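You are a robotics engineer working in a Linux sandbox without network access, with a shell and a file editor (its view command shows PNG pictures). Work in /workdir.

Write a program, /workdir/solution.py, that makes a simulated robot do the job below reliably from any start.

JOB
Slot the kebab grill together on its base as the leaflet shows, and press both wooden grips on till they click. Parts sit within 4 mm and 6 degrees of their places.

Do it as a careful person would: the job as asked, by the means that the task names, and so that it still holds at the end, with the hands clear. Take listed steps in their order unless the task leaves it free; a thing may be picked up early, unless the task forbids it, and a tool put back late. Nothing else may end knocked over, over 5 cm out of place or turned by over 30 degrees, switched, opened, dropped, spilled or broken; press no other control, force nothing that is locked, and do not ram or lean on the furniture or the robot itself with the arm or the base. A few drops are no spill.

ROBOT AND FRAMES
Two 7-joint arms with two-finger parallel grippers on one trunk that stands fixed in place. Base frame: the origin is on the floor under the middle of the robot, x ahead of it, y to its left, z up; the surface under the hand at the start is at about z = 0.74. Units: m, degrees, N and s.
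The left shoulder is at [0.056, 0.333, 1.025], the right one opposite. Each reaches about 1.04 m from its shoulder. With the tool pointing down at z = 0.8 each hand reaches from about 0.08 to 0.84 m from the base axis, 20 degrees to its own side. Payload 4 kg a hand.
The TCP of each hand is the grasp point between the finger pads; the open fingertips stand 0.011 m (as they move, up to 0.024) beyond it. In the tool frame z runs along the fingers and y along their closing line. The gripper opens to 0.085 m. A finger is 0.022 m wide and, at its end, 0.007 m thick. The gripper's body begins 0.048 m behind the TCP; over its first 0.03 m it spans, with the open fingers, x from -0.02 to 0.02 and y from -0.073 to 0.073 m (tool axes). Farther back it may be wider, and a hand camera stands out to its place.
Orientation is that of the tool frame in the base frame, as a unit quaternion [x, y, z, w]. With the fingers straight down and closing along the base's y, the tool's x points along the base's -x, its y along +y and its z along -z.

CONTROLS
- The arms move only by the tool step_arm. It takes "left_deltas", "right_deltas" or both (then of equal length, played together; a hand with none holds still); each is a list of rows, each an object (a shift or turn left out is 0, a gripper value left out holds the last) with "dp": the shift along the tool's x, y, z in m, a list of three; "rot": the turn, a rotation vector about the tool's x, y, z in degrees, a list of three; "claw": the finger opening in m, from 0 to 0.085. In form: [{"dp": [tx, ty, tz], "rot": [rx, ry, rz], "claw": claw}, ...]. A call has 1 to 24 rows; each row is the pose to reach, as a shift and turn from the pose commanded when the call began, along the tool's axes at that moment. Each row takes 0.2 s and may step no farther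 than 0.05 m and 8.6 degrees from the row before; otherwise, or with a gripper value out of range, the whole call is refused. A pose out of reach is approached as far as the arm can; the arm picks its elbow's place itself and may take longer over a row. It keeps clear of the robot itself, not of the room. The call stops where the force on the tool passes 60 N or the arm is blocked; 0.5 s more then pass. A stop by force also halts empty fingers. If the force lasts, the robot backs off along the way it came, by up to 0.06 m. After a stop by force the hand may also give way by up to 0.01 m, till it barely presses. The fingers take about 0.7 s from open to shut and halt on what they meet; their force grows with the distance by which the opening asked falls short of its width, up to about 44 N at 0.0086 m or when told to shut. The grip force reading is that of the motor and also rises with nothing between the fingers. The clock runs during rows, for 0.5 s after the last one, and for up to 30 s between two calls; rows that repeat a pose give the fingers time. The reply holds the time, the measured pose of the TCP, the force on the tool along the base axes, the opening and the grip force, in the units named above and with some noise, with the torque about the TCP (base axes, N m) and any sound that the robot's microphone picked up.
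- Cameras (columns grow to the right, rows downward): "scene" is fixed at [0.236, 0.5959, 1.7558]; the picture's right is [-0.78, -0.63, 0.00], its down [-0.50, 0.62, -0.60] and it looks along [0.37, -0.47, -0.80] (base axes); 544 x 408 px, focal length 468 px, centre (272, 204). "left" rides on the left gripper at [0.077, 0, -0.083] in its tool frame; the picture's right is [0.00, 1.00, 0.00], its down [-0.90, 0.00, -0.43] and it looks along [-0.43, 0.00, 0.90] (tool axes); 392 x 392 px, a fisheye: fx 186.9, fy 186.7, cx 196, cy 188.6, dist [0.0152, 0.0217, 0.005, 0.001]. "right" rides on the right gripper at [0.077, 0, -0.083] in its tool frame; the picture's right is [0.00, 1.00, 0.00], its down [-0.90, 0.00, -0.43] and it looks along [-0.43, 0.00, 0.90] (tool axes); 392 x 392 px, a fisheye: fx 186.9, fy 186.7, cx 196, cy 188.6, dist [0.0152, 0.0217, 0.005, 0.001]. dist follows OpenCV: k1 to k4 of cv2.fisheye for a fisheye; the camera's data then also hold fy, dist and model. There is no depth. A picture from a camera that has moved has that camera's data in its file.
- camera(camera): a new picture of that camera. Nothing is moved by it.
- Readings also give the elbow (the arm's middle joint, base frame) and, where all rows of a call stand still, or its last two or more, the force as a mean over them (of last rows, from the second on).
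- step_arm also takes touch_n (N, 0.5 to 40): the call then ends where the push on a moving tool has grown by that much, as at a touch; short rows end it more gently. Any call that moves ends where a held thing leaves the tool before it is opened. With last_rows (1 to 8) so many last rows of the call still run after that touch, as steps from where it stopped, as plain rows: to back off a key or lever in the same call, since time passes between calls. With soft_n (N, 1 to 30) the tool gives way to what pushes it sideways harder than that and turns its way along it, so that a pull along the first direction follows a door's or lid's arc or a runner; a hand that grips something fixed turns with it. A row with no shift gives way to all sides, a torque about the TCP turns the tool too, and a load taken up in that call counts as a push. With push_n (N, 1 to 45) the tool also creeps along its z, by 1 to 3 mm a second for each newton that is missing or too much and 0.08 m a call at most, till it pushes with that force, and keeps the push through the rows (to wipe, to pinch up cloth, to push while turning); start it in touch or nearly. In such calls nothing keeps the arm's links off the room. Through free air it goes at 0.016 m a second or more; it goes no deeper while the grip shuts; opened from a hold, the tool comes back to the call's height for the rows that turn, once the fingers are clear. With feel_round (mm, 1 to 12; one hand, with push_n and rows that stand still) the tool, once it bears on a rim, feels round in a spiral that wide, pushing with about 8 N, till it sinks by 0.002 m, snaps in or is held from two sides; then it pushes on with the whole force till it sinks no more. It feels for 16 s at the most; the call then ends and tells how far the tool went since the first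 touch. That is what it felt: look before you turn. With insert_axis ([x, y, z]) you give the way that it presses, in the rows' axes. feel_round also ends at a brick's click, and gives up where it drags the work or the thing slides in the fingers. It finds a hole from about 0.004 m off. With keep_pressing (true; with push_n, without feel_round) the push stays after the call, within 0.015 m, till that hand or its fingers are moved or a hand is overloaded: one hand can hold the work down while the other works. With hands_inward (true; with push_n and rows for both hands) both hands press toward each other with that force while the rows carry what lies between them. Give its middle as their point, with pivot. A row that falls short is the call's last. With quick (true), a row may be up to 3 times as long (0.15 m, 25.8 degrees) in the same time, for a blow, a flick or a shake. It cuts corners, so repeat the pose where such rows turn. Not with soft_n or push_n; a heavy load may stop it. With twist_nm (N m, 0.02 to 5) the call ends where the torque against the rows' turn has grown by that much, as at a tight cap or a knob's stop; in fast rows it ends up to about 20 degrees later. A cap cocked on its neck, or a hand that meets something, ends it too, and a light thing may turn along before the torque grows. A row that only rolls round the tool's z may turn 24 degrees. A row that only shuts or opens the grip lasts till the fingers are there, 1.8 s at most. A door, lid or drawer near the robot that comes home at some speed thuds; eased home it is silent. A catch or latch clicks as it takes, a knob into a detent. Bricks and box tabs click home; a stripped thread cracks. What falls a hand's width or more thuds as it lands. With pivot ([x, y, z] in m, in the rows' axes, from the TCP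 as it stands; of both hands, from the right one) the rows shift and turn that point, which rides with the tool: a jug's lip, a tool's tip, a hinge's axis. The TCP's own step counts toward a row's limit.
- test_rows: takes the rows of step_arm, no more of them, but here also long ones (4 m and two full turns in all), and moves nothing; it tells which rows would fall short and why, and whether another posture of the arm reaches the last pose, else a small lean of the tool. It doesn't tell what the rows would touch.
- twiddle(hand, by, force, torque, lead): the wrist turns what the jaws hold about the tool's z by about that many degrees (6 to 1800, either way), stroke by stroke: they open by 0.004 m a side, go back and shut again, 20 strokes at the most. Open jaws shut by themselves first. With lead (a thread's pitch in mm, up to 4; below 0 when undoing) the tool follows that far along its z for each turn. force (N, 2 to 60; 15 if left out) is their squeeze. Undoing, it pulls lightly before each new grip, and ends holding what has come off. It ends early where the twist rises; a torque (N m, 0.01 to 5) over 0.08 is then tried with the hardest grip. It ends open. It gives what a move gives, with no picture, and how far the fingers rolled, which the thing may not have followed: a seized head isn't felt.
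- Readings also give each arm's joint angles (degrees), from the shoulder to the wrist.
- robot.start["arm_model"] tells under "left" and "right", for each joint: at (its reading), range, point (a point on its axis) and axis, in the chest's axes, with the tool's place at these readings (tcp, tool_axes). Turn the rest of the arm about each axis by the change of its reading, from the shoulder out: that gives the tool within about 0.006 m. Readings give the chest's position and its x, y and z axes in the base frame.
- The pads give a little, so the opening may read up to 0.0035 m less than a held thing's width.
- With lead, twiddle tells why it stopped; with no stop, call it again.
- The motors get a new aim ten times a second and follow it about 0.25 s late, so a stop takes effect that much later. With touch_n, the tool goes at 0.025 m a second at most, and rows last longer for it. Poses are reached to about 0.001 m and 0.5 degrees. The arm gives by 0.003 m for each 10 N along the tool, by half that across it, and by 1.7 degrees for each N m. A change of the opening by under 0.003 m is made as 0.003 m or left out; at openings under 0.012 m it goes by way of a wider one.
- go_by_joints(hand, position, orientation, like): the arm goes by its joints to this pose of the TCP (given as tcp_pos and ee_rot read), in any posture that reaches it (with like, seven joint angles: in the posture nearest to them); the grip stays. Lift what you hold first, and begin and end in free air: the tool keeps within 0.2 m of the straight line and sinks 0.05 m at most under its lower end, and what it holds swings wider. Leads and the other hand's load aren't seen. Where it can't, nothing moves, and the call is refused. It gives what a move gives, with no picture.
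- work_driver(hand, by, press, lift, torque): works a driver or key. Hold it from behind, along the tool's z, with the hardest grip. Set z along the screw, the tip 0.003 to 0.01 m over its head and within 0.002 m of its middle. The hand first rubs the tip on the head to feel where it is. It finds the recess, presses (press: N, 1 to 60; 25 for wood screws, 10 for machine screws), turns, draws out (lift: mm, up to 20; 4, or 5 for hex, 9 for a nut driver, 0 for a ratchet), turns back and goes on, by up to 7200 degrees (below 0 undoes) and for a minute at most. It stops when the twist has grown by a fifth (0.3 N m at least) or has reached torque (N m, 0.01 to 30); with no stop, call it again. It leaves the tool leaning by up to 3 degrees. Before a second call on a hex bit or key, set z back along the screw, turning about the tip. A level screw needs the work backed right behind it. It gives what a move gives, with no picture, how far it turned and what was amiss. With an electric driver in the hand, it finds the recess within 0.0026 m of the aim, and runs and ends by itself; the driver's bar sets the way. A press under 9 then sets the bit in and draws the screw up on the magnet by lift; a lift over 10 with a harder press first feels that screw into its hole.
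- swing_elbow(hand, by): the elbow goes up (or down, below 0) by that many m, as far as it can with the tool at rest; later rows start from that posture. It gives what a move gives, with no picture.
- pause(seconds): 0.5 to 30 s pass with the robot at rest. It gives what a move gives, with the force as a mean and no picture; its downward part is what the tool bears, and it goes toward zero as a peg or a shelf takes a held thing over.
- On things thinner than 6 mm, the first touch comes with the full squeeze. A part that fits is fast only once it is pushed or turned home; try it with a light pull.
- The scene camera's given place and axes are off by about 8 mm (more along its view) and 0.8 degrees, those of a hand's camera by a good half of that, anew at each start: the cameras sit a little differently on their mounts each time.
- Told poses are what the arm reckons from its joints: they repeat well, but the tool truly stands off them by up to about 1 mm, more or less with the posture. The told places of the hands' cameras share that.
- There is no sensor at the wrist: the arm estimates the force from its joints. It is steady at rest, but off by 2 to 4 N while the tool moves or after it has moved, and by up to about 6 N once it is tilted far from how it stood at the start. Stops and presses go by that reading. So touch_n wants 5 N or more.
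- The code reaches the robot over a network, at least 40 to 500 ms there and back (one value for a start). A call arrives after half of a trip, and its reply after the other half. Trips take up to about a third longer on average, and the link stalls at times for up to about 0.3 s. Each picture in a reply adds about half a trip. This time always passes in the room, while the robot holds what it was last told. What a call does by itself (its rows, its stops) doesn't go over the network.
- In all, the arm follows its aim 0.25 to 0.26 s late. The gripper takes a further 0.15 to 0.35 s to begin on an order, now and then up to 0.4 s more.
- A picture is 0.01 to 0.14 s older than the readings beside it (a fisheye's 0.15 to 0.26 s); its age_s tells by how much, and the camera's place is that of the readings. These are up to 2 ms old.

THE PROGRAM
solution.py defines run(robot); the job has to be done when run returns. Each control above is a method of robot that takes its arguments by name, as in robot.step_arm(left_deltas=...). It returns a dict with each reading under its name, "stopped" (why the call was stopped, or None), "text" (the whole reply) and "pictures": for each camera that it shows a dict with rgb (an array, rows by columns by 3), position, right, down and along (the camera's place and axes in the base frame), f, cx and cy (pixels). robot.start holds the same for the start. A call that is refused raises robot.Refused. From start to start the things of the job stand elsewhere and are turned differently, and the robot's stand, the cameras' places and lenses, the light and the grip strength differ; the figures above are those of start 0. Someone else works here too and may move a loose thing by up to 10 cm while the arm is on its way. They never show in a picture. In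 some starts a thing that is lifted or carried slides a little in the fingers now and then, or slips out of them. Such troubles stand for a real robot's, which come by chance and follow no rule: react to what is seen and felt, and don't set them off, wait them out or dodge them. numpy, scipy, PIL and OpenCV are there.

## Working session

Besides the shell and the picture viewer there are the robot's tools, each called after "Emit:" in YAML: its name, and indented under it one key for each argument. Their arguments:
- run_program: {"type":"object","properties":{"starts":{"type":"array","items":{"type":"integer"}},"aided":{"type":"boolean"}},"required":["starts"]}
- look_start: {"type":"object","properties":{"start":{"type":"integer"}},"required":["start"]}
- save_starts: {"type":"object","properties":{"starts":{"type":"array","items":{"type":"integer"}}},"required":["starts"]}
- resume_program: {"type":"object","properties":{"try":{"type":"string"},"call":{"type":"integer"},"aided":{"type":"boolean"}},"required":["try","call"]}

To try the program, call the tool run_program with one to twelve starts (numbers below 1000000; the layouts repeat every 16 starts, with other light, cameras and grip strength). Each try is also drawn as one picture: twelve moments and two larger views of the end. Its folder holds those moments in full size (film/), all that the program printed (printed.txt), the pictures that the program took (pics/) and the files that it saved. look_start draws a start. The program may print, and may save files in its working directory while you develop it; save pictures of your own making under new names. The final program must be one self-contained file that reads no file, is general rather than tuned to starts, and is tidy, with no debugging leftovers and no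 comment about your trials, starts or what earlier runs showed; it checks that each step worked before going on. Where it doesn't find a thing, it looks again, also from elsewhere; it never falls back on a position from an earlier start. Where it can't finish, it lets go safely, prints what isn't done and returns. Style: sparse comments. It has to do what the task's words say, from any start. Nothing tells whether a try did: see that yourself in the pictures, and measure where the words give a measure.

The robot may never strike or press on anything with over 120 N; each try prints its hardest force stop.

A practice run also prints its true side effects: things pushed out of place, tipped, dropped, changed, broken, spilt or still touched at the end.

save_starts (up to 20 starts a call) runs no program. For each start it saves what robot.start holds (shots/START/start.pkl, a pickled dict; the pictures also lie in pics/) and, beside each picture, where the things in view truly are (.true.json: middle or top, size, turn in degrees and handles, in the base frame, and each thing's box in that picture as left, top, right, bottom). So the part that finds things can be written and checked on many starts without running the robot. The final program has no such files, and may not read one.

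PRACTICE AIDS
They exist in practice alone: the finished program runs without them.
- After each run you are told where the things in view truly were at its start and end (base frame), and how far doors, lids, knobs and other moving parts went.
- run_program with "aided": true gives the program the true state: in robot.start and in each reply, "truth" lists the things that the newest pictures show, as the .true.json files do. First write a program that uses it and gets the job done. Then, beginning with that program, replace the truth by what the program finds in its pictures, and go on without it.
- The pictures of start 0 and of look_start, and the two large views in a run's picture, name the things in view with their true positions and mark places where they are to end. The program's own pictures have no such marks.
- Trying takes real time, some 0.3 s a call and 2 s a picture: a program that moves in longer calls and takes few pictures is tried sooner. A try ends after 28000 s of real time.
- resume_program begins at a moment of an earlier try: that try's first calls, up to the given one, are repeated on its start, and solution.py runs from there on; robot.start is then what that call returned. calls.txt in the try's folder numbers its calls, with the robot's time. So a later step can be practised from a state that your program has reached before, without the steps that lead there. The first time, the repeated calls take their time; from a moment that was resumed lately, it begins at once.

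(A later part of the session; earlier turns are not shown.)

```bash
cd /workdir && cat src/c_sight.py src/d_search.py
```

```text
# Cameras and model fitting

CAMERA_AXES = np.array([[0, -0.9026, -0.4305], [1, 0, 0], [0, -0.4305, 0.9026]])
CAMERA = Pose([0.077, 0, -0.083], CAMERA_AXES / norm(CAMERA_AXES, axis=0))


class Link:
    """A pose that a fit may vary; slack is its spread along (mm) and about (degrees) its own axes."""

    def __init__(self, pose, slack=(0,) * 6):
        self.prior, self.pose = pose, pose
        self.sigma = np.array(slack, float) * [MM, MM, MM, 1, 1, 1]
        self.x = np.zeros(6)

    def renew(self, pose, slack=(0,) * 6):
        self.__init__(pose, slack)

    def set(self, x):
        self.x = x
        d = x * self.sigma
        self.pose = self.prior * Pose(d[:3], rv(d[3:]))


def frames(chain):
    return list(itertools.accumulate((link.pose for link in chain), Pose.__mul__))


class Body:
    def __init__(self, shape, *chain, tumbled=False):
        self.shape, self.chain, self.tumbled = shape, chain, tumbled
        self.seen = self.matched = self.rating = 0

    @property
    def pose(self):
        return frames(self.chain)[-1]

    @property
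    def score(self):
        return self.matched / (self.seen + 4)


def sample(image, uv):
    uv = np.asarray(uv, np.float32)
    return cv2.remap(image, uv[..., 0], uv[..., 1], cv2.INTER_LINEAR)


class View:
    """One picture of a hand camera. hands lists (tool pose, opening), the camera's own hand first."""

    def __init__(self, picture, mount, hands):
        self.lens = picture['f'], picture['fy'], picture['cx'] - 0.5, picture['cy'] - 0.5, picture['dist']
        axes = np.stack([picture['right'], picture['down'], picture['along']], 1)
        told = Pose(picture['position'], Rotation.from_matrix(axes).as_matrix())
        self.tool = Link(told * CAMERA.inv(), (0.6, 0.6, 0.6, 0.12, 0.12, 0.12))
        self.chain = self.tool, mount
        rgb = np.asarray(picture['rgb'], np.float32)
        self.clear = self.unblocked(rgb.shape[:2], hands)
        self.image = cv2.GaussianBlur(rgb, (0, 0), 0.6)
        self.image /= self.table_colour()

    @property
    def pose(self):
        return frames(self.chain)[-1]

    def project(self, points):
        fx, fy, cx, cy, k = self.lens
        q = self.pose.inv()(points)
        r = np.hypot(q[..., 0], q[..., 1]) + 1e-12
        a = np.arctan2(r, q[..., 2])
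        b = np.minimum(a, 1.4) ** 2
        scale = a * (1 + b * (k[0] + b * (k[1] + b * (k[2] + b * k[3])))) / r
        return np.stack([fx * q[..., 0] * scale + cx, fy * q[..., 1] * scale + cy], -1)

    def cover(self, mask, points, value):
        points = points[self.pose.inv()(points)[..., 2] > 0.005]
        if len(points) > 2:
            cv2.fillConvexPoly(mask, cv2.convexHull(self.project(points).astype(np.int32)), value)

    def unblocked(self, size, hands):
        mask = np.zeros(size, np.uint8)
        for n, (tool, gap) in enumerate(hands):
            for hull in hand_points(round(gap, 3))[:None if n else -1]:
                self.cover(mask, tool(hull), 1)
        rows, columns = np.indices(size)
        mask[np.hypot(columns - self.lens[2], rows - self.lens[3]) > 208] = 1
        mask[[0, -1]] = mask[:, [0, -1]] = 1
        return 1 - cv2.dilate(mask, np.ones((9, 9))).astype(np.float32)

    def shows(self, uv):
        return sample(self.clear, uv.reshape(1, -1, 2)).reshape(uv.shape[:-1]) > 0.99

    def table_colour(self):
        uv = self.project(lattice(np.arange(0.42, 0.85, 0.01), np.arange(-0.5, 0.5, 0.01), [TABLE]))
        colours = sample(self.image, uv[None])[0][self.shows(uv)]
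        if len(colours) < 50:
            colours = self.image[self.clear > 0]
        light = colours.sum(1)
        return np.median(colours[light > 0.8 * np.percentile(light, 85)], 0)

    def hidden(self, points, bodies):
        out = np.zeros(len(points), bool)
        for body in bodies:
            back = body.pose.inv()
            eye, local = back(self.pose.t), back(points)
            for solid in body.shape.solids:
                out |= solid.blocks(eye, local)
        return out

    def outline(self, body, bodies):
        """Points on the body's visible outline (its own frame), their pixels and outward normals."""
        pose = body.pose
        a, b, n1, n2 = body.shape.edges.transpose(1, 0, 2)
        sight = a - pose.inv()(self.pose.t)
        rim = ((sight * n1).sum(1) < 0) != ((sight * n2).sum(1) < 0)
        pixels = np.minimum(norm(self.project(pose(a)) - self.project(pose(b)), axis=1), 400)
        count = np.diff(np.floor(np.cumsum(pixels * rim / 3)), prepend=0).astype(int)
        i = np.repeat(np.arange(len(a)), count)
        if not len(i):
            return np.zeros((0, 3)), np.zeros((0, 2)), np.zeros((0, 2))
        part = (np.arange(len(i)) - (np.cumsum(count) - count)[i] + 1) / (count[i] + 1)
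        points = a[i] + part[:, None] * (b - a)[i]
        uv = self.project(pose(points))
        along = self.project(pose(points + 1e-4 * (b - a)[i])) - uv
        normal = along[:, ::-1] * [1, -1] / (norm(along, axis=1, keepdims=True) + 1e-15)
        outward = self.project(pose(points + 1e-5 * (n1 + n2)[i])) - uv
        normal *= np.sign((outward * normal).sum(1))[:, None]
        keep = self.shows(uv) & ~self.hidden(pose(points), bodies)
        return points[keep], uv[keep], normal[keep]

    def find_edges(self, uv, normal, reach, colour):
        """Along each normal: offset and strength of the step from colour to the background."""
        s = np.arange(-reach - 1, reach + 3.01, 0.25)
        line = uv[:, None] + s[:, None] * normal[:, None]
        across = (normal[:, ::-1] * [1, -1])[:, None]
        profile = sum(sample(self.image, line + k * across) for k in (-1, 0, 1)) / 3
        contrast = profile[:, -3:].mean(1) - colour
        size = norm(contrast, axis=1)
        step = ((profile[:, 6:] - profile[:, :-6]) * contrast[:, None]).sum(2) / (size[:, None] + 1e-6)
        s = s[3:-3]
        peak = np.zeros(step.shape, bool)
        peak[:, 1:-1] = (step[:, 1:-1] >= step[:, :-2]) & (step[:, 1:-1] > step[:, 2:])
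        k = np.argmax(step * peak * (abs(s) <= reach) * np.exp(-0.5 * (s / reach) ** 2), 1)
        i = np.arange(len(k))
        near = np.clip(k[:, None] + np.arange(-4, 5), 0, len(s) - 1)
        weight = np.maximum(step[i[:, None], near] - 0.75 * step[i, k][:, None], 0) + 1e-9
        bleed = 0.25 * contrast.mean(1) / (contrast + 2 * colour).mean(1)  # light spreads into the dark side
        return (weight * s[near]).sum(1) / weight.sum(1) + bleed, step[i, k] * peak[i, k], size


def fit(views, bodies, others=(), reaches=(6, 4, 2.5, 2)):
    """Moves all links of the views and bodies till the outlines lie on the pictures' edges."""
    links = [k for k in dict.fromkeys(k for o in (*views, *bodies) for k in o.chain) if k.sigma.any()]
    column = {k: slice(6 * i, 6 * i + 6) for i, k in enumerate(links)}
    for reach in reaches:
        matches = []
        for body in bodies:
            body.seen = body.matched = 0
            for view in views:
                points, uv, normal = view.outline(body, [*bodies, *others])
                if len(points):
                    offset, strength, contrast = view.find_edges(uv, normal, reach, body.shape.colour)
                    ok = (strength > 0.045) & (contrast > 0.15)
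                    body.seen += (contrast > 0.15).sum()
                    body.matched += (ok & (abs(offset) < 1)).sum()
                    matches.append((view, body, points[ok], (uv + offset[:, None] * normal)[ok], normal[ok],
                                    np.minimum(strength[ok] / 0.2, 1)))
        for _ in range(3):
            H, g = np.eye(6 * len(links)), np.concatenate([k.x for k in links])
            for view, body, points, target, normal, weight in matches:
                P = body.pose(points)
                uv = view.project(P)
                error = ((uv - target) * normal).sum(1)
                slope = ((view.project(P + 1e-5 * np.eye(3)[:, None]) - uv) * normal).sum(2).T / 1e-5
                J = np.zeros((len(P), len(g)))
                for sign, chain in ((1, body.chain), (-1, view.chain)):
                    for link, frame in zip(chain, frames(chain)):
                        if link in column:
                            turn = np.radians(np.cross(P - frame.t, slope))
                            J[:, column[link]] += sign * np.hstack([slope @ frame.R, turn @ frame.R]) * link.sigma
                w = weight / (1 + (error / max(reach / 5, 0.4)) ** 2) / 0.6 ** 2
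                H += J.T @ (J * w[:, None])
                g += J.T @ (w * error)
            step = np.linalg.solve(H, g)
            for link in links:
                link.set(link.x - step[column[link]])


# Searching the pictures

CELL = 0.004


def hues(rgb):
    r, g, b = np.moveaxis(np.log(np.maximum(rgb, 0) + 0.02), -1, 0)
    return np.stack([g, r - g, b - g], -1)


def look_up(image, uv):
    u, v = np.moveaxis(np.clip(np.rint(uv), 0, len(image) - 1).astype(int), -1, 0)
    return image[v, u]


class Tint:
    """Tells how well points show a part's colour, in those pieces of the views that no known body covers."""

    def __init__(self, views, shape, others):
        self.maps = []
        for view in views:
            free = view.clear.copy()
            for body in others:
                for solid in body.shape.solids:
                    view.cover(free, body.pose(np.linspace(solid.edges[:, 0], solid.edges[:, 1], 5)), 0)
            off = (hues(view.image) - hues(shape.colour)) / shape.tolerance
            self.maps.append((view, free * cv2.dilate(np.exp(-0.5 * (off ** 2).sum(-1)), np.ones((3, 3))), free))

    def __call__(self, points):
        total, count = 0.06, 0.2
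        for view, likeness, free in self.maps:
            uv = view.project(points)
            total, count = total + look_up(likeness, uv), count + look_up(free, uv)
        return total / count


def edge_match(views, shape, R, t, blur=2.5):
    """For many poses: how well the outline lies on steps of colour."""
    a, b, n1, n2 = shape.edges.transpose(1, 0, 2)
    length = norm(b - a, axis=1)
    count = (length / (norm(shape.hi - shape.lo) / 14)).round().astype(int)
    count = np.maximum(count, length > 0.012)
    i = np.repeat(np.arange(len(a)), count)
    part = (np.arange(len(i)) - (np.cumsum(count) - count)[i] + 0.5) / count[i]
    points, along, n1, n2 = a[i] + part[:, None] * (b - a)[i], (b - a)[i], n1[i], n2[i]
    total = seen = whole = 0
    for view in views:
        sight = points - np.einsum('nji,nj->ni', R, view.pose.t - t)[:, None]
        n, m = np.nonzero(((sight * n1).sum(2) < 0) != ((sight * n2).sum(2) < 0))
        out = np.cross(along[m], sight[n, m])
        extent = norm(out, axis=1) / norm(sight[n, m], axis=1) ** 2 / count[i][m]
        out *= (np.sign((out * (n1 + n2)[m]).sum(1)) * norm(sight[n, m], axis=1) / norm(out, axis=1))[:, None]
        inner, outer = (view.project(np.einsum('nij,nj->ni', R[n], points[m] + out * k / view.lens[0]) + t[n])
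                        for k in (-0.7 * blur, blur))
        clear = look_up(view.clear, outer) * look_up(view.clear, inner) * extent
        inner, outer = look_up(view.image, inner), look_up(view.image, outer)
        contrast = outer - shape.colour
        step = ((outer - inner) * contrast).sum(1) / (norm(contrast, axis=1) + 0.05)
        total = total + np.bincount(n, np.clip(step / (0.1 + 0.5 * norm(contrast, axis=1)), 0, 1) * clear, len(t))
        seen, whole = seen + np.bincount(n, clear, len(t)), whole + np.bincount(n, extent, len(t))
    return total / (np.maximum(seen, 0.6 * whole / len(views)) + 1e-9)


def resting(shape, tip=0, spin=0, floor=0):
    """The pose in which the part, turned about its x and y, has its lowest corner so many mm over the table."""
    R = rv(tip * X) @ rv(spin * Y)
    return Pose(at(-R @ shape.middle, TABLE + floor * MM - (shape.rim @ R[2]).min()), R)


def loosen(body, shift, turn):
    """Lets the next fit move a body that far: over the table, or every way if it has tumbled."""
    pose = body.pose
    up = abs(pose.R[2]) > 0.7
    lean = 2 if body.shape in (END, SIDE) else 0.2
    slack = [shift] * 3 + [turn] * 3 if body.tumbled else [*np.where(up, 0.4, shift), *np.where(up, turn, lean)]
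    body.chain[0].renew(pose, slack)
    return body


def likely_poses(tint, shape, rests, region):
    """Turns, places and colour matches of the poses at which the spots show the part's colour best."""
    size = norm(shape.hi - shape.lo)
    margin, stride = math.ceil(size / 2 / CELL), 1 + (size > 0.1)
    xs, ys = (np.arange(a - margin * CELL, b + margin * CELL, CELL) for a, b in region)
    layer = functools.cache(lambda k: tint(lattice(xs, ys, [k * CELL])).reshape(len(xs), -1).astype(np.float32))
    nx, ny = len(xs) - 2 * margin, len(ys) - 2 * margin
    places = lattice(xs[margin:margin + nx:stride], ys[margin:margin + ny:stride], [0])
    found = []
    for rest, yaw in itertools.product(rests, np.arange(0, 180, min(12, 1.4 / size))):
        pose = flat(0, 0, 0, yaw) * rest
        cells = np.rint(pose(shape.spots) / CELL).astype(int) + [margin, margin, 0]
        match = sum(layer(k)[i:i + nx:stride, j:j + ny:stride] for i, j, k in cells).ravel() / len(cells)
        best = np.flatnonzero(match > 0.4)
        best = best[np.argsort(-match[best])[:max(600 // len(rests), 8)]]
        found.append((np.tile(pose.R, (len(best), 1, 1)), places[best] + pose.t, match[best]))
    R, t, match = map(np.concatenate, zip(*found))
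    best = np.argsort(-match)[:20000]
    return R[best], t[best], match[best]


def search(views, shape, rests, region, others, tumbled=False):
    """The best fit of a part that rests in one of these ways, turned anyhow, within the spans of x and y."""
    tint = Tint(views, shape, others)
    R, t, match = likely_poses(tint, shape, rests, region)
    if not len(t):
        return None
    quality = match ** 0.5 * np.concatenate(
        [edge_match(views, shape, R[k:k + 2000], t[k:k + 2000]) for k in range(0, len(t), 2000)])
    middles = t + R @ shape.middle
    bodies = []
    for _ in range(12 if tumbled else 6):
        k = np.argmax(quality)
        alike = abs((R * R[k]).sum(1)).min(1) > 0.96
        quality[alike & (norm(middles - middles[k], axis=1) < 0.012)] = 0
        body = loosen(Body(shape, Link(Pose(t[k], R[k])), tumbled=tumbled), 10, 6)
        refit(views, [body], others, reaches=(6, 6, 4, 4, 2.5, 2) if tumbled else (6, 4, 2.5, 2))
        body.rating = body.score * min(1, 0.3 + tint(body.pose(shape.spots)).mean() / 0.7)
        bodies.append(body)
    return max(bodies, key=lambda body: body.rating)


def refit(views, bodies, others=(), **options):
    """A fit that leaves the views' own links as they were."""
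    links = {link: link.x for view in views for link in view.chain}
    fit(views, bodies, others, **options)
    for link, x in links.items():
        link.set(x)
```

```bash
cd /workdir && cat src/e_arm.py src/f_bench.py
```

```text
# Arms

UPPER_ARM, FOREARM, WRIST = 0.4208, 0.3143, 0.3095
NEAREST, FARTHEST = 0.31, 0.724
CLEAR = 0.93


class Trouble(Exception):
    """A step that did not go as it should."""


def aim(head, lean=0.0):
    """Tool axes: fingers down, the camera toward head and raised by lean."""
    return rz(head) @ rv(-lean * Y) @ np.diag([1.0, -1, -1])


def raised(pose, height):
    return Pose(at(pose.t, max(pose.t[2], height)), pose.R)


def swing_and_twist(R):
    axis = np.cross(-Z, R[:, 2])
    swing = axis / (norm(axis) + 1e-12) * angle(-Z, R[:, 2])
    return swing, heading((rv(-swing) @ R)[:, 0])


def corner(a, b, opposite):
    return math.degrees(math.acos(np.clip((a * a + b * b - opposite ** 2) / (2 * a * b), -1, 1)))


class Arm:
    def __init__(self, robot, readings, name):
        self.robot, self.readings, self.name = robot, readings, name
        self.shoulder = readings['chest position'] + at(readings['arm_model'][name]['point'][0], 0)
        self.side = np.sign(self.shoulder[1])
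        self.home = Pose([0.3, 0.56 * self.side, 1.08], aim(30 * self.side))
        self.mount = Link(CAMERA, (3, 3, 5, 0.5, 0.5, 0.5))
        self.heard = ''

    def read(self, key):
        return np.array(self.readings[f'{self.name}_{key}'])

    @property
    def pose(self):
        return Pose(self.read('tcp_pos'), Rotation.from_quat(self.read('ee_rot')).as_matrix())

    @property
    def gap(self):
        return float(self.read('finger_gap'))

    @property
    def push(self):
        return self.read('ft_force')[2]

    def stretch(self, tool):
        return tool.t - WRIST * tool.R[:, 2] - self.shoulder

    def posture(self, tool):
        """Joint angles for this pose with the elbow straight up."""
        w = self.stretch(tool)
        shoulder, elbow = angle(w, Z) - corner(UPPER_ARM, norm(w), FOREARM), 180 - corner(UPPER_ARM, FOREARM, norm(w))
        R = (rz(heading(w)) @ rv((shoulder + elbow) * Y)).T @ tool.R @ rz(180)
        roll = wrap(heading(R[:, 2]), 180)
        R = rz(-roll) @ R
        pitch = math.degrees(math.atan2(R[0, 2], R[2, 2]))
        turn = heading((rv(-pitch * Y) @ R)[:, 0])
        return np.array([-self.side * heading(w), shoulder, 0, elbow, self.side * roll, pitch, self.side * turn])

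    def strain(self, *tools):
        """How hard the worst of these poses is to reach."""
        worst = 0.0
        for tool in tools:
            span = norm(self.stretch(tool))
            across = -self.side * tool.t[1]
            if not NEAREST < span < FARTHEST or across > 0.3:
                return math.inf
            pitch, turn = abs(self.posture(tool)[5:])
            if pitch > 108 or turn > 160:
                return math.inf
            excess = np.array([span - 0.69, turn - 120, 15 - pitch, across - 0.1]) / [0.01, 20, 15, 0.1]
            worst = max(worst, excess.clip(0).sum())
        return worst

    def outline(self, tool):
        """Points along the middle of the hand, its camera and the forearm."""
        w = self.stretch(tool)
        elbow = self.shoulder + rz(heading(w)) @ rv(self.posture(tool)[1] * Y) @ Z * UPPER_ARM
        return np.concatenate([tool(lattice([0], [0], np.linspace(0, -WRIST, 9))), [tool(CAMERA.t)],
                               np.linspace(self.shoulder + w, elbow, 8)])

    def eased(self, tool):
        """The pose, tilted about the TCP as far as the arm needs to reach it."""
        out = tool.t - self.shoulder
        span, bend = norm(self.stretch(tool)), angle(out, tool.R[:, 2])
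        if NEAREST <= span <= FARTHEST:
            return tool
        axis = np.cross(out, tool.R[:, 2])
        wanted = corner(norm(out), WRIST, np.clip(span, NEAREST, FARTHEST))
        return Pose(tool.t, rv(axis / norm(axis) * (wanted - bend)) @ tool.R)

    def call(self, control, **arguments):
        reply = getattr(self.robot, control)(**arguments)
        self.readings.update(reply)
        self.heard += ' '.join(line for line in reply['text'].splitlines() if 'heard' in line)
        if 'left the tool' in reply['text']:
            raise Trouble('the part slipped out of the fingers')
        return reply['stopped']

    def path(self, start, goal, step):
        (swing0, twist0), (swing1, twist1) = swing_and_twist(start.R), swing_and_twist(goal.R)
        turn = wrap(twist1 - twist0)
        a, b = self.posture(self.eased(start)), self.posture(self.eased(goal))
        if abs(turn) > 10:
            wanted = self.side * (a[6] - b[6] + a[0] - b[0])
            turn += 360 * round((wanted - turn) / 360)
        n = math.ceil(max(norm(goal.t - start.t) / step, (abs(turn) + norm(swing1 - swing0)) / 6.5, 1e-9))
        return [Pose(start.t + (goal.t - start.t) * k, rv(swing0 + (swing1 - swing0) * k) @ aim(twist0 + turn * k))
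                for k in np.arange(1, n + 1) / n]

    def follow(self, poses, claw=None, **options):
        """Runs through the poses; tells whether the last one was reached."""
        start = self.pose
        for k in range(0, len(poses), 24):
            rows = [{'dp': d.t.tolist(), 'rot': rotvec(d.R).tolist()} for d in (start.inv() * p for p in poses[k:k + 24])]
            if claw is not None:
                rows[0]['claw'] = claw
            stopped = self.call('step_arm', **{f'{self.name}_deltas': rows}, **options)
            start = poses[k:k + 24][-1]
            if stopped or not start.near(self.pose, 0.015, 5):
                return False
        return True

    def move(self, *goals, step=0.04, **options):
        poses = [self.pose]
        for goal in goals:
            poses += self.path(poses[-1], goal, step)
        return self.follow([self.eased(p) for p in poses[1:] + poses[-1:]], **options)

    def go(self, *goals, exact=False, **options):
        if not self.move(*goals, **options):
            raise Trouble(f'the {self.name} arm was held up: {self.readings["stopped"]}')
        for _ in range(3 * exact):
            if self.eased(goals[-1]).near(self.pose, 0.0005, 0.25):
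                break
            self.go(goals[-1])

    def cross(self, goal, height, exact=False, **options):
        """Up to this height, across and down to the goal."""
        if not self.pose.near(goal, 0.012, 10, level=True):
            over = raised(goal, height)
            if not self.move(raised(self.pose, height), over, **options):
                if self.readings['stopped']:
                    raise Trouble(f'the {self.name} arm met something on its way')
                self.jump(goal, max(height, CLEAR) + 0.07)
                self.go(over, **options)
        self.go(goal, exact=exact, **options)

    def jump(self, goal, height):
        """Goes by the joints to over the goal, into the posture that all moves reckon with."""
        self.move(raised(self.pose, height))
        over = self.eased(raised(goal, height))
        with contextlib.suppress(self.robot.Refused):
            self.call('go_by_joints', hand=self.name, position=over.t.tolist(), like=self.posture(over).tolist(),
                      orientation=Rotation.from_matrix(over.R).as_quat().tolist())

    def travel(self, goal, claw=None):
        """Takes the empty hand to the goal, over everything that stands on the table."""
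        askew = abs(self.read('joint angles') - self.posture(self.eased(self.pose))).max() > 70
        if askew or not self.pose.near(goal, 0.2, 45, level=True):
            self.jump(goal, CLEAR + 0.08)
        self.cross(goal, CLEAR + 0.04, claw=claw, exact=True)

    def park(self):
        if not self.pose.near(self.home, 0.01, 5):
            self.jump(self.home, CLEAR + 0.08)
            self.cross(self.home, CLEAR + 0.04)

    def shift(self, d):
        self.go(self.pose.shifted(d), step=0.004)

    def claw(self, opening):
        self.call('step_arm', **{f'{self.name}_deltas': [{'claw': opening}]})
# What is where

AREA = (0.26, 0.92), (-0.6, 0.6)
STATIONS = (0.56, 0.27, 1.08, 0, 20), (0.5, 0.22, 1.0, 100, 5), (0.45, 0.06, 1.0, 10, 25), (0.62, 0.18, 1.0, -130, 0)
RESTS = {BASE: [resting(BASE, floor=6.5)], COAL: [resting(COAL)], SIDE: [resting(SIDE, floor=12)],
         END: [resting(END, floor=12)], GRIP: [resting(GRIP, 90)], GRID: [resting(GRID)]}
# How a fallen part may lie: turns about its x and y, and heights in mm.
TUMBLES = {END: (range(-90, 91, 10), (0, -8, 8, -16, 16, -24, 24, 90, -90), (0, 14, 28, 42)),
           SIDE: (range(-90, 91, 10), (0, -8, 8, -16, 16, -24, 24), (0, 14, 28, 42, 52)),
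           COAL: (range(-30, 31, 10), range(-24, 25, 8), (0, 14, 28, 55, 80, 105, 130)),
           GRID: (range(-20, 21, 10), range(-20, 21, 10), (0, 14, 28, 128, 142)),
           GRIP: ((90, 60, 120), range(-30, 31, 15), (0, 6, 14, 26, 40, 58, 122, 135, 148))}
# How far a fitted part can be off its place: mm along and degrees about its own axes.
PLAY = {END: (0.8, 0.4, 0.2, 1.5, 0.1, 0.2), SIDE: (1.5, 0.8, 0.3, 0.7, 0.15, 0.3), COAL: (1.5, 2, 0.4, 0.5, 0.5, 1),
        GRID: (3, 3, 0.5, 0.5, 0.5, 1.5), GRIP: (1, 2, 1, 2, 1, 0.5)}
TURNS = Pose(), HALF_TURN


def fixed(shape, pose):
    return Body(shape, Link(pose))


def centre(body):
    return body.pose(body.shape.middle)


def around(point, distance):
    return [(k - distance, k + distance) for k in point[:2]]


def room(points, bodies):
    return min([body.shape.distance(body.pose.inv()(points)) for body in bodies] + [1.0])


def hand_room(tool, gap, bodies):
    points = tool(np.concatenate(hand_points(round(gap, 3))))
    return room(points, bodies) if points[:, 2].min() > TABLE - 0.001 else 0.0


def footing(part):
    """The frame in which a part's holds are given; for a grip, that of the face on which it lies."""
    if part.shape is not GRIP:
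        return part.pose
    if not part.tumbled:
        return flat(*centre(part)[:2], TABLE, part.pose.yaw)
    R = max((part.pose.R @ rv(roll * X) for roll in (0, 90, 180, 270)), key=lambda R: R[2, 2])
    return Pose(centre(part) + R[:, 2] * ((part.pose(GRIP.rim) - centre(part)) @ R[:, 2]).min(), R)


def darkness(views, pose, line, across):
    """The evidence, for or against, of a dark line on a grip in the views that face it."""
    total = 0.0
    for view in views:
        sight = pose.inv()(view.pose.t) - line.mean(0)
        facing = np.cross(X, across) @ sight / norm(sight)
        uv = view.project(pose(line + np.arange(-3.5, 3.6, 0.5)[:, None, None] * MM * across))
        if facing > 0.3 and view.shows(uv).all():
            light = np.median(np.log(sample(view.image, uv).sum(2) + 0.05), 1)
            dip = (np.minimum(light[:5], light[10:]) - light[5:10]).max()
            total += (min(dip, 0.3) - 0.08) * min(1, 0.15 * facing / norm(sight)) ** 2
    return total


def rolled_right(views, grip, others):
    """Of the four ways a grip can rest on a long face, the one that shows its seam and slot where they are."""
    x = np.arange(-22, 23, 4) * MM
    lines = [(lattice(x, [0.011], [0.016]), -Z), (lattice(x, [-0.011], [0.016]), Z), (lattice(x, [0], [0]), -Y)]
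    bodies = []
    for roll in (0, 90, 180, 270):
        pose = footing(grip) * resting(GRIP, roll).shifted(-TABLE * Z)
        body = loosen(Body(GRIP, Link(pose), tumbled=grip.tumbled), 3, 2)
        refit(views, [body], others)
        body.rating = (0.3 * body.score + sum(darkness(views, body.pose, *line) for line in lines)
                       + 0.03 * grip.pose.near(pose, 0.01, 20))
        bodies.append(body)
    return max(bodies, key=lambda body: body.rating)


class Bench:
    """The two arms and what their cameras know of the table."""

    def __init__(self, robot):
        readings = dict(robot.start)
        self.robot = robot
        self.arms = [Arm(robot, readings, name) for name in ('left', 'right')]
        self.base, self.fitted, self.loose, self.unclicked = None, {}, [], []
        self.furniture, self.ground = [], None

    def other(self, arm):
        return self.arms[arm is self.arms[0]]

    @property
    def grill(self):
        return [self.base, *self.fitted.values()]

    def besides(self, *bodies):
        return [body for body in (*self.grill, *self.loose, *self.furniture) if body and body not in bodies]

    def vacant(self, shape):
        return [place for place in PLACES[shape] if place not in self.fitted]

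    def lying(self, shape):
        return [part for part in self.loose if part.shape is shape]

    def enter(self, shape, place):
        self.fitted[place] = Body(shape, self.base.chain[0], Link(place, PLAY[shape]))
        return self.fitted[place]

    def look(self, arm):
        picture = self.robot.camera(camera=arm.name)['pictures'][arm.name]
        return View(picture, arm.mount, [(a.pose, a.gap) for a in (arm, self.other(arm))])

    def tour(self, number):
        """Pictures of the whole table, each time from other spots."""
        views, aside = [], 0.06 * (number > 0) * rz(140 * number) @ X
        for arm in self.arms:
            self.other(arm).park()
            for x, y, z, head, lean in STATIONS:
                arm.travel(Pose(aside + [x, y * arm.side, z], aim(head * arm.side, lean)), claw=0.0)
                views.append(self.look(arm))
        self.arms[-1].park()
        return views

    def find(self, shape, views, others, region=AREA):
        part = search(views, shape, RESTS[shape], region, others)
        return part if part and part.rating > 0.6 else None

    def find_fallen(self, shape, views, region):
        part = self.find(shape, views, self.besides())
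        if part and part.rating > 0.8:
            return part
        rests = [resting(shape, *way) for way in itertools.product(*TUMBLES[shape])]
        fallen = search(views, shape, rests, region, self.besides(), tumbled=True)
        return fallen if fallen and fallen.rating > (part.rating + 0.08 if part else 0.55) else part

    def survey(self, views):
        """Finds the base and all parts as they are laid out, and corrects the cameras' mounts."""
        self.base, self.loose = self.find(BASE, views, []), []
        if not self.base:
            raise Trouble('the base is not to be seen')
        fit(views, [self.base], reaches=(10, 7, 5, 3, 2))
        for shape in list(RESTS)[1:]:
            for _ in PLACES[shape]:
                part = self.find(shape, views, self.besides())
                if not part:
                    raise Trouble(f'the {shape.name} is not to be seen')
                self.loose.append(part)
        fit(views, self.besides())
        for arm in self.arms:
            arm.mount.renew(arm.mount.pose)
        plates = self.lying(END) + self.lying(SIDE)
        middle = np.mean([centre(plate) for plate in plates], 0)
        self.furniture = [fixed(RACK, flat(*middle[:2], TABLE, plates[0].pose.yaw))]
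        corners = np.concatenate([body.pose(body.shape.rim) for body in self.besides()])
        self.ground = cv2.convexHull(corners[:, :2].astype(np.float32))

    def review(self, views, region):
        """Keeps the parts that are still where they were and searches for the others."""
        self.locate(self.base, views)
        self.loose = [part for part in self.loose if self.track(part, views) > 0.55]
        for shape in PLACES:
            for _ in range(len(self.vacant(shape)) - len(self.lying(shape))):
                part = self.find_fallen(shape, views, region)
                if not part:
                    break
                homes = [place for place in self.vacant(shape) for turn in TURNS
                         if part.pose.near(self.base.pose * place * turn, 0.003, 3)]
                if homes:
                    self.enter(shape, homes[0])
                    self.unclicked += homes[:shape is GRIP]
                else:
                    self.loose.append(part)

    def track(self, part, views, **options):
        """Refits a part near its known pose and tells how well it matches there."""
        loosen(part, 4, 2)
        bodies = self.grill if part is self.base else [part]
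        refit(views, bodies, self.besides(*bodies), **options)
        return part.score

    def locate(self, part, views):
        """Corrects a part's pose; if it has been moved, finds it round about."""
        score = self.track(part, views)
        if score < 0.7:
            others = self.besides(*self.grill) if part is self.base else self.besides(part)
            found = self.find(part.shape, views, others, around(centre(part), 0.15))
            if found and found.rating > score + 0.15:
                turn = HALF_TURN if part is self.base and found.pose.R[:, 0] @ part.pose.R[:, 0] < 0 else Pose()
                part.chain[0].renew(found.pose * turn)
                part.tumbled = False
                self.track(part, views)
            elif score < 0.45:
                raise Trouble(f'the {part.shape.name} is not where it was')
```

```bash
cd /workdir && cat src/g_hand.py
```

```text
# Taking, carrying and fitting one part

Hold = collections.namedtuple('Hold', 'cost tool width opening')
# hover and mouths: the heights over its place at which a part is sighted, and where it can catch (mm).
# nudges: shifts to try where it catches (mm). slide: how far it may sit off in the fingers.
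Handling = collections.namedtuple('Handling', 'holds hover mouths nudges slide')


def holds(x, y, z, yaw, leans, width, opening, cost=0.0, spare=2.0):
    """Tool poses that put the pads on one spot of a part, the fingertips clear of the table. Lengths in mm."""
    found = []
    for lean in leans:
        sin, cos = math.sin(math.radians(lean)), math.cos(math.radians(lean))
        height = max(z * MM, fingertip(width * MM) * cos + 0.011 * abs(sin) + spare * MM)
        tool = flat(x * MM, y * MM, 0, yaw) * Pose([-0.012 * sin, 0, height], aim(0, lean))
        found.append(Hold(cost + abs(lean) / 20, tool, width * MM, opening * MM))
    return found


CROSS = np.array([(1, 0), (-1, 0), (0, 1), (0, -1)])
PLATE_SLIDE = 4, 0.3, 4, 0.25, 3, 0.2
WIRE_HOLDS = [hold for x in (0, -18, 18, -34, 34) for y in (0, -26.5, 26.5, -53, 53)
              for hold in holds(x, y, 0, 0, [0], 56.5, 70, abs(x) / 12 + abs(y) / 40, spare=0.7)]
HANDLE_HOLDS = [hold for x in (-76.6, 76.6) for hold in holds(x, 0, 36, 90, range(0, 31, 10), 13, 36)]
HANDLING = {
    END: Handling(holds(0, 0, 134, 0, range(0, 41, 10), 3, 28), 40, (24, 18),
                  [(1.3, 0), (-1.3, 0), (2.6, 0), (-2.6, 0)], PLATE_SLIDE),
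    SIDE: Handling([hold for x in (0, -45, 45) for hold in holds(x, 0, 64, 0, range(0, 36, 7), 3, 28, abs(x) / 9)],
                   88, (74, 40, 34), [(0, 1), (0, -1), (1.5, 0), (-1.5, 0)], PLATE_SLIDE),
    COAL: Handling(holds(0, 0, 36, 0, range(0, 31, 10), 3, 30), 120, (107, 77), 2 * CROSS, (4, 0.5, 3, 0.7, 3, 0.5)),
    GRID: Handling(HANDLE_HOLDS, 46, (34,), 3 * CROSS, (0.7, 2, 3, 1, 3, 0.5)),
    GRIP: Handling(holds(0, 0, 27, 0, range(0, 51, 10), 22, 46), 27, (15,), 0.8 * CROSS, (1, 0.3, 2, 0.5, 0.6, 0.3))}


class Way:
    """One way to take a part: the arm, the part's pose in the tool and the fingers' openings."""

    def __init__(self, cost, arm, part, tool, hold):
        self.cost, self.arm, self.part, self.width, self.opening = cost, arm, part, hold.width, hold.opening
        self.held = tool.inv() * part.pose
        self.origin = self.goal = None

    def tool(self, pose=None):
        return (pose or self.part.pose) * self.held.inv()

    @property
    def gripped(self):
        return abs(self.arm.gap - self.width) < min(self.width - 0.001, 0.0045)


def cheapest(options):
    return min((option for option in options if option[0] < math.inf), key=lambda option: option[0], default=None)


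class Hands(Bench):
    def __init__(self, robot):
        super().__init__(robot)
        self.way, self.misses, self.spot = None, [], None

    def ways(self, part, choice=None, obstacles=None):
        obstacles = self.besides(part) if obstacles is None else obstacles
        frame = footing(part)
        for hold, turn in itertools.product(choice or HANDLING[part.shape].holds, TURNS):
            tool = frame * turn * hold.tool
            strains = [arm.strain(tool, tool.shifted(0.025 * Z)) for arm in self.arms]
            clear = min(strains) < math.inf and hand_room(tool, hold.opening, obstacles)
            cost = hold.cost + max(0.015 - clear, 0) * 100 + sum(tool.near(miss, 0.015, 15) for miss in self.misses)
            for arm, strain in zip(self.arms, strains):
                if clear > 0.003 and strain < math.inf:
                    yield Way(cost + strain, arm, part, tool, hold)

    def fitting(self, ways, pose):
        """Cost, way and half turn that bring a part to this pose most easily."""
        options = []
        for way, turn in itertools.product(ways, TURNS):
            seat = way.tool(pose * turn)
            hover = seat.shifted(HANDLING[way.part.shape].hover * MM * Z)
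            options.append((way.cost + way.arm.strain(seat, hover), way, turn))
        return cheapest(options) or (math.inf, None, None)

    def lookout(self, way):
        """A pose of the hand at which its camera has the part in clear view."""
        options = []
        for turn, lean, y in itertools.product((0, -40, 40), (0, 15, 30), (-0.11, 0.11)):
            R = aim(way.tool().yaw + turn, lean)
            aside = centre(way.part) + y * R[:, 1]
            tool = Pose(aside + R[:, 2] * (CLEAR + 0.05 - aside[2]) / R[2, 2], R)
            span = norm(way.arm.stretch(tool))
            options.append((min(way.arm.strain(tool), 9) + (abs(turn) + lean) / 60 + 2 * abs(span - 0.5), tool))
        return cheapest(options)[1]

    def sight(self, way):
        """Looks at the part from above and from close by; gives the pose over it, unless it lies otherwise."""
        arm, part, reckoned = way.arm, way.part, way.part.pose
        self.other(arm).park()
        arm.travel(self.lookout(way), way.opening)
        views = [self.look(arm)]
        self.locate(part, views)
        if not part.pose.near(reckoned, 0.015, 10):
            return None
        reckoned, up = part.pose, footing(part).R[:, 2]
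        rise = up * (((part.pose(part.shape.rim) - way.tool().t) @ up).max() + 0.045)
        arm.travel(way.tool().shifted(rise))
        views.append(self.look(arm))
        if self.track(part, views[1:]) < 0.5 or not part.pose.near(reckoned, 0.008, 5):
            self.misses.append(way.tool(reckoned))
            part.chain[0].renew(reckoned)
            return None
        self.track(part, views)
        if part.shape is GRIP:
            part.chain[0].renew(rolled_right(views, part, self.besides(part)).pose)
        return way.tool().shifted(rise) if part.pose.near(reckoned, 0.01, 20) else None

    def take(self, way):
        self.way, arm = way, way.arm
        over = self.sight(way)
        if not over:
            return False
        tool = way.tool()
        arm.go(over, exact=True)
        arm.move(tool.shifted(0.003 * Z), step=0.005, touch_n=9)
        if arm.pose.t[2] < tool.t[2] + 0.006:
            arm.go(tool, exact=True)
            arm.claw(max(way.width - 0.009, 0))
            if way.gripped:
                way.origin = tool
                return True
            arm.claw(way.opening)
        self.misses.append(tool)
        arm.go(over)
        return False

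    def carry(self, way, goal, height=None):
        arm, part = way.arm, way.part
        if part in self.loose:
            self.loose.remove(part)
            arm.go(arm.pose.shifted(0.025 * footing(part).R[:, 2]), step=0.008)
        hang = max(tool.t[2] - (tool * way.held)(part.shape.rim)[:, 2].min() for tool in (arm.pose, goal))
        arm.cross(goal, height or CLEAR + max(hang, 0.04), step=0.03)
        if not way.gripped:
            raise Trouble(f'the {part.shape.name} was lost on the way')

    def release(self, way, opening):
        way.origin = None
        way.arm.claw(opening)

    def vantage(self, way, seat, hover):
        """Where the free hand sees the held part and its place side on, clear of the working arm."""
        watcher, pose = self.other(way.arm), seat * way.held
        target = pose(way.part.shape.middle)
        worker = np.concatenate([way.arm.outline(tool) for tool in (seat, hover)])
        options = []
        for bearing, distance, side in itertools.product(range(0, 360, 10), (0.16, 0.2, 0.24, 0.3), (-90, 90)):
            out = rz(bearing) @ X
            R = rv(np.cross(Z, out) * 20) @ aim(bearing + side)
            tool = Pose(at(target + distance * out + 0.04 * rz(bearing - side) @ X, CLEAR + 0.04), R)
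            cost = watcher.strain(tool) + 4 * abs(out @ pose.R[:, 0]) + 15 * distance + max(out[0], 0) * 4
            if cost < math.inf:
                clear = norm(watcher.outline(tool)[:, None] - worker, axis=2).min()
                options.append((cost + max(0.17 - clear, 0) * 100 if clear > 0.135 else math.inf, tool))
        if not cheapest(options):
            raise Trouble('the free hand cannot get a view of the place')
        return cheapest(options)[1]

    def aimed_place(self, shape, place):
        """Where a part has to go as the end plates really stand."""
        nominal = self.base.pose * place
        if shape is END:
            return nominal
        ends = [self.fitted[socket].pose for socket in PLACES[END]]
        height = {SIDE: 0.1, COAL: 0.11, GRID: 0.07, GRIP: 0.15}[shape] * Z
        if shape is GRIP:
            end = ends[PLACES[GRIP].index(place)]
            return flat(*end(height)[:2], nominal.t[2], end.yaw)
        a, b = (end(height) for end in ends)
        return flat(*((a + b) / 2)[:2], self.base.pose.t[2], heading(b - a)) * place

    def watch(self, arm):
        """Pictures from both hands, with the grill refitted to them."""
        views = [self.look(arm), self.look(self.other(arm))]
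        views[1].tool.renew(views[1].tool.pose, (1.5, 1.5, 1.5, 0.3, 0.3, 0.3))
        if self.track(self.base, views, reaches=(8, 5, 3, 2)) < 0.5:
            self.locate(self.base, views)
        return views

    def gauge(self, way, place, turn):
        """Sees how the part sits in the fingers; gives the tool pose at which it is home."""
        arm, shape = way.arm, way.part.shape
        views = self.watch(arm)
        pivot, tries = Pose(way.held.inv()(0.012 * Z)), []
        for x, z, pitch in (0, 0, 0), (0, -10, 0), (12, 0, 0), (-12, 0, 0), (0, 0, 7), (0, 0, -7):
            slid = Pose([x * MM, 0, z * MM], rv(pitch * Y))
            part = Body(shape, views[0].tool, Link(way.held * pivot * slid, HANDLING[shape].slide), Link(pivot.inv()))
            refit(views, [part], self.besides(), reaches=(8, 5, 3, 2))
            part.rating = part.score - 0.15 * bool(tries)
            tries.append(part)
            if part.score > 0.8:
                break
        part = max(tries, key=lambda body: body.rating)
        fit(views, [part, loosen(self.base, 4, 2), *self.fitted.values()], self.loose, reaches=(4, 2.5, 2))
        way.held = views[0].tool.pose.inv() * part.pose
        return arm.pose * views[0].tool.pose.inv() * way.tool(self.aimed_place(shape, place) * turn)

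    def lower(self, way, seat):
        """Feels the part down into its place in small steps; where it catches, tries again a little aside."""
        arm, handling = way.arm, HANDLING[way.part.shape]
        nudges = [(seat * way.held).R @ at(nudge, 0) * MM for nudge in handling.nudges]
        height, aside = handling.mouths[0] + 6, np.zeros(3)
        arm.go(seat.shifted((height + 2) * MM * Z), step=0.01, exact=True)
        arm.shift(-2 * MM * Z)
        free = arm.push
        while height > 0:
            ahead = max(mouth for mouth in (*handling.mouths, 3) if mouth < height + 6)
            step = np.clip(height - ahead - 3, 2, 8)
            arm.shift(-step * MM * Z)
            height -= step
            if arm.push - free > 3.5:
                if height <= 8 or not nudges:
                    break
                arm.shift(8 * MM * Z)
                arm.shift(nudges[0] - aside)
                arm.shift(-2 * MM * Z)
                height, aside = height + 6, nudges.pop(0)
        return height <= 8

    def insert(self, way, place):
        """Brings the held part over its place and into it, watched by the other hand."""
        arm, watcher, up = way.arm, self.other(way.arm), HANDLING[way.part.shape].hover * MM * Z
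        turn = self.fitting([way], self.base.pose * place)[2] or Pose()
        seat = way.tool(self.base.pose * place * turn)
        for _ in range(6):
            hover = seat.shifted(up)
            if not all(arm.eased(tool).near(tool, 1, 1) for tool in (seat, hover)):
                raise Trouble('the grill is out of reach')
            if way.part in self.loose or not hover.near(arm.pose, 0.025, 12):
                watcher.park()
                self.carry(way, hover)
                watcher.travel(self.vantage(way, seat, hover), 0.0)
            arm.go(hover, step=0.01, exact=True)
            seat = self.gauge(way, place, turn)
            if seat.shifted(up).near(hover, 0.006, 2):
                base = self.base.pose
                if self.lower(way, seat) and self.watch(arm) and base.near(self.base.pose, 0.008, 3):
                    return
                arm.go(raised(arm.pose, hover.t[2]), step=0.005)
        raise Trouble(f'the {way.part.shape.name} does not go in')

    def press(self, arm, limit):
        """Pushes straight down, harder and harder, till the grip clicks."""
        start, free, arm.heard = arm.pose, arm.push, ''
        for _ in range(30):
            if 'snap' in arm.heard or arm.push - free > limit or arm.pose.t[2] < start.t[2] - 0.012:
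                break
            arm.shift(at(0.5 * (start.t - arm.pose.t), -0.002))
        arm.shift(max(arm.push - free, 0) * 0.0004 * Z)
        return 'snap' in arm.heard

    def install(self, way, place):
        arm, shape = way.arm, way.part.shape
        if not self.take(way):
            return
        self.insert(way, place)
        clicked = shape is not GRIP or self.press(arm, 30)
        self.release(way, way.width + 0.014)
        arm.go(raised(arm.pose, CLEAR + 0.04), step=0.02, exact=True)
        part = self.enter(shape, place)
        self.watch(arm)
        if part.score < 0.35 or not part.pose.near(self.base.pose * place, 0.004, 5):
            del self.fitted[place]
            raise Trouble(f'the {shape.name} does not sit right')
        self.unclicked += [] if clicked else [place]
        self.other(arm).park()

    def click(self, place):
        """Presses a grip home with shut fingers."""
        top = self.fitted[place].pose(0.026 * Z)
        options = []
        for arm, head, lean in itertools.product(self.arms, range(0, 360, 15), (0, 15, 30, 45)):
            R = aim(head, lean)
            tool = Pose(top - R @ [-0.011 * (lean > 0), 0, fingertip(0)], R)
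            options.append((min(arm.strain(tool, tool.shifted(0.02 * Z)), 99) + lean / 10, arm, tool))
        _, arm, tool = cheapest(options)
        self.other(arm).park()
        arm.travel(tool.shifted(0.03 * Z), 0.0)
        arm.move(tool, step=0.003, touch_n=7)
        clicked = self.press(arm, 48)
        arm.go(tool.shifted(0.04 * Z))
        if not clicked:
            raise Trouble('a grip did not click')
        self.unclicked.remove(place)

    def let_go(self):
        """Puts back what is still held and parks both hands."""
        way, self.way = self.way, None
        if way:
            with contextlib.suppress(Trouble, self.robot.Refused):
                self.other(way.arm).park()
                if way.origin and way.gripped:
                    self.carry(way, way.origin.shifted(0.05 * Z))
                    way.arm.move(way.origin, step=0.003, touch_n=7)
            self.spot = way.arm.pose.t
            if way.origin and way.gripped:
                self.release(way, way.opening)
        for arm in self.arms:
            with contextlib.suppress(Trouble, self.robot.Refused):
                arm.park()
```

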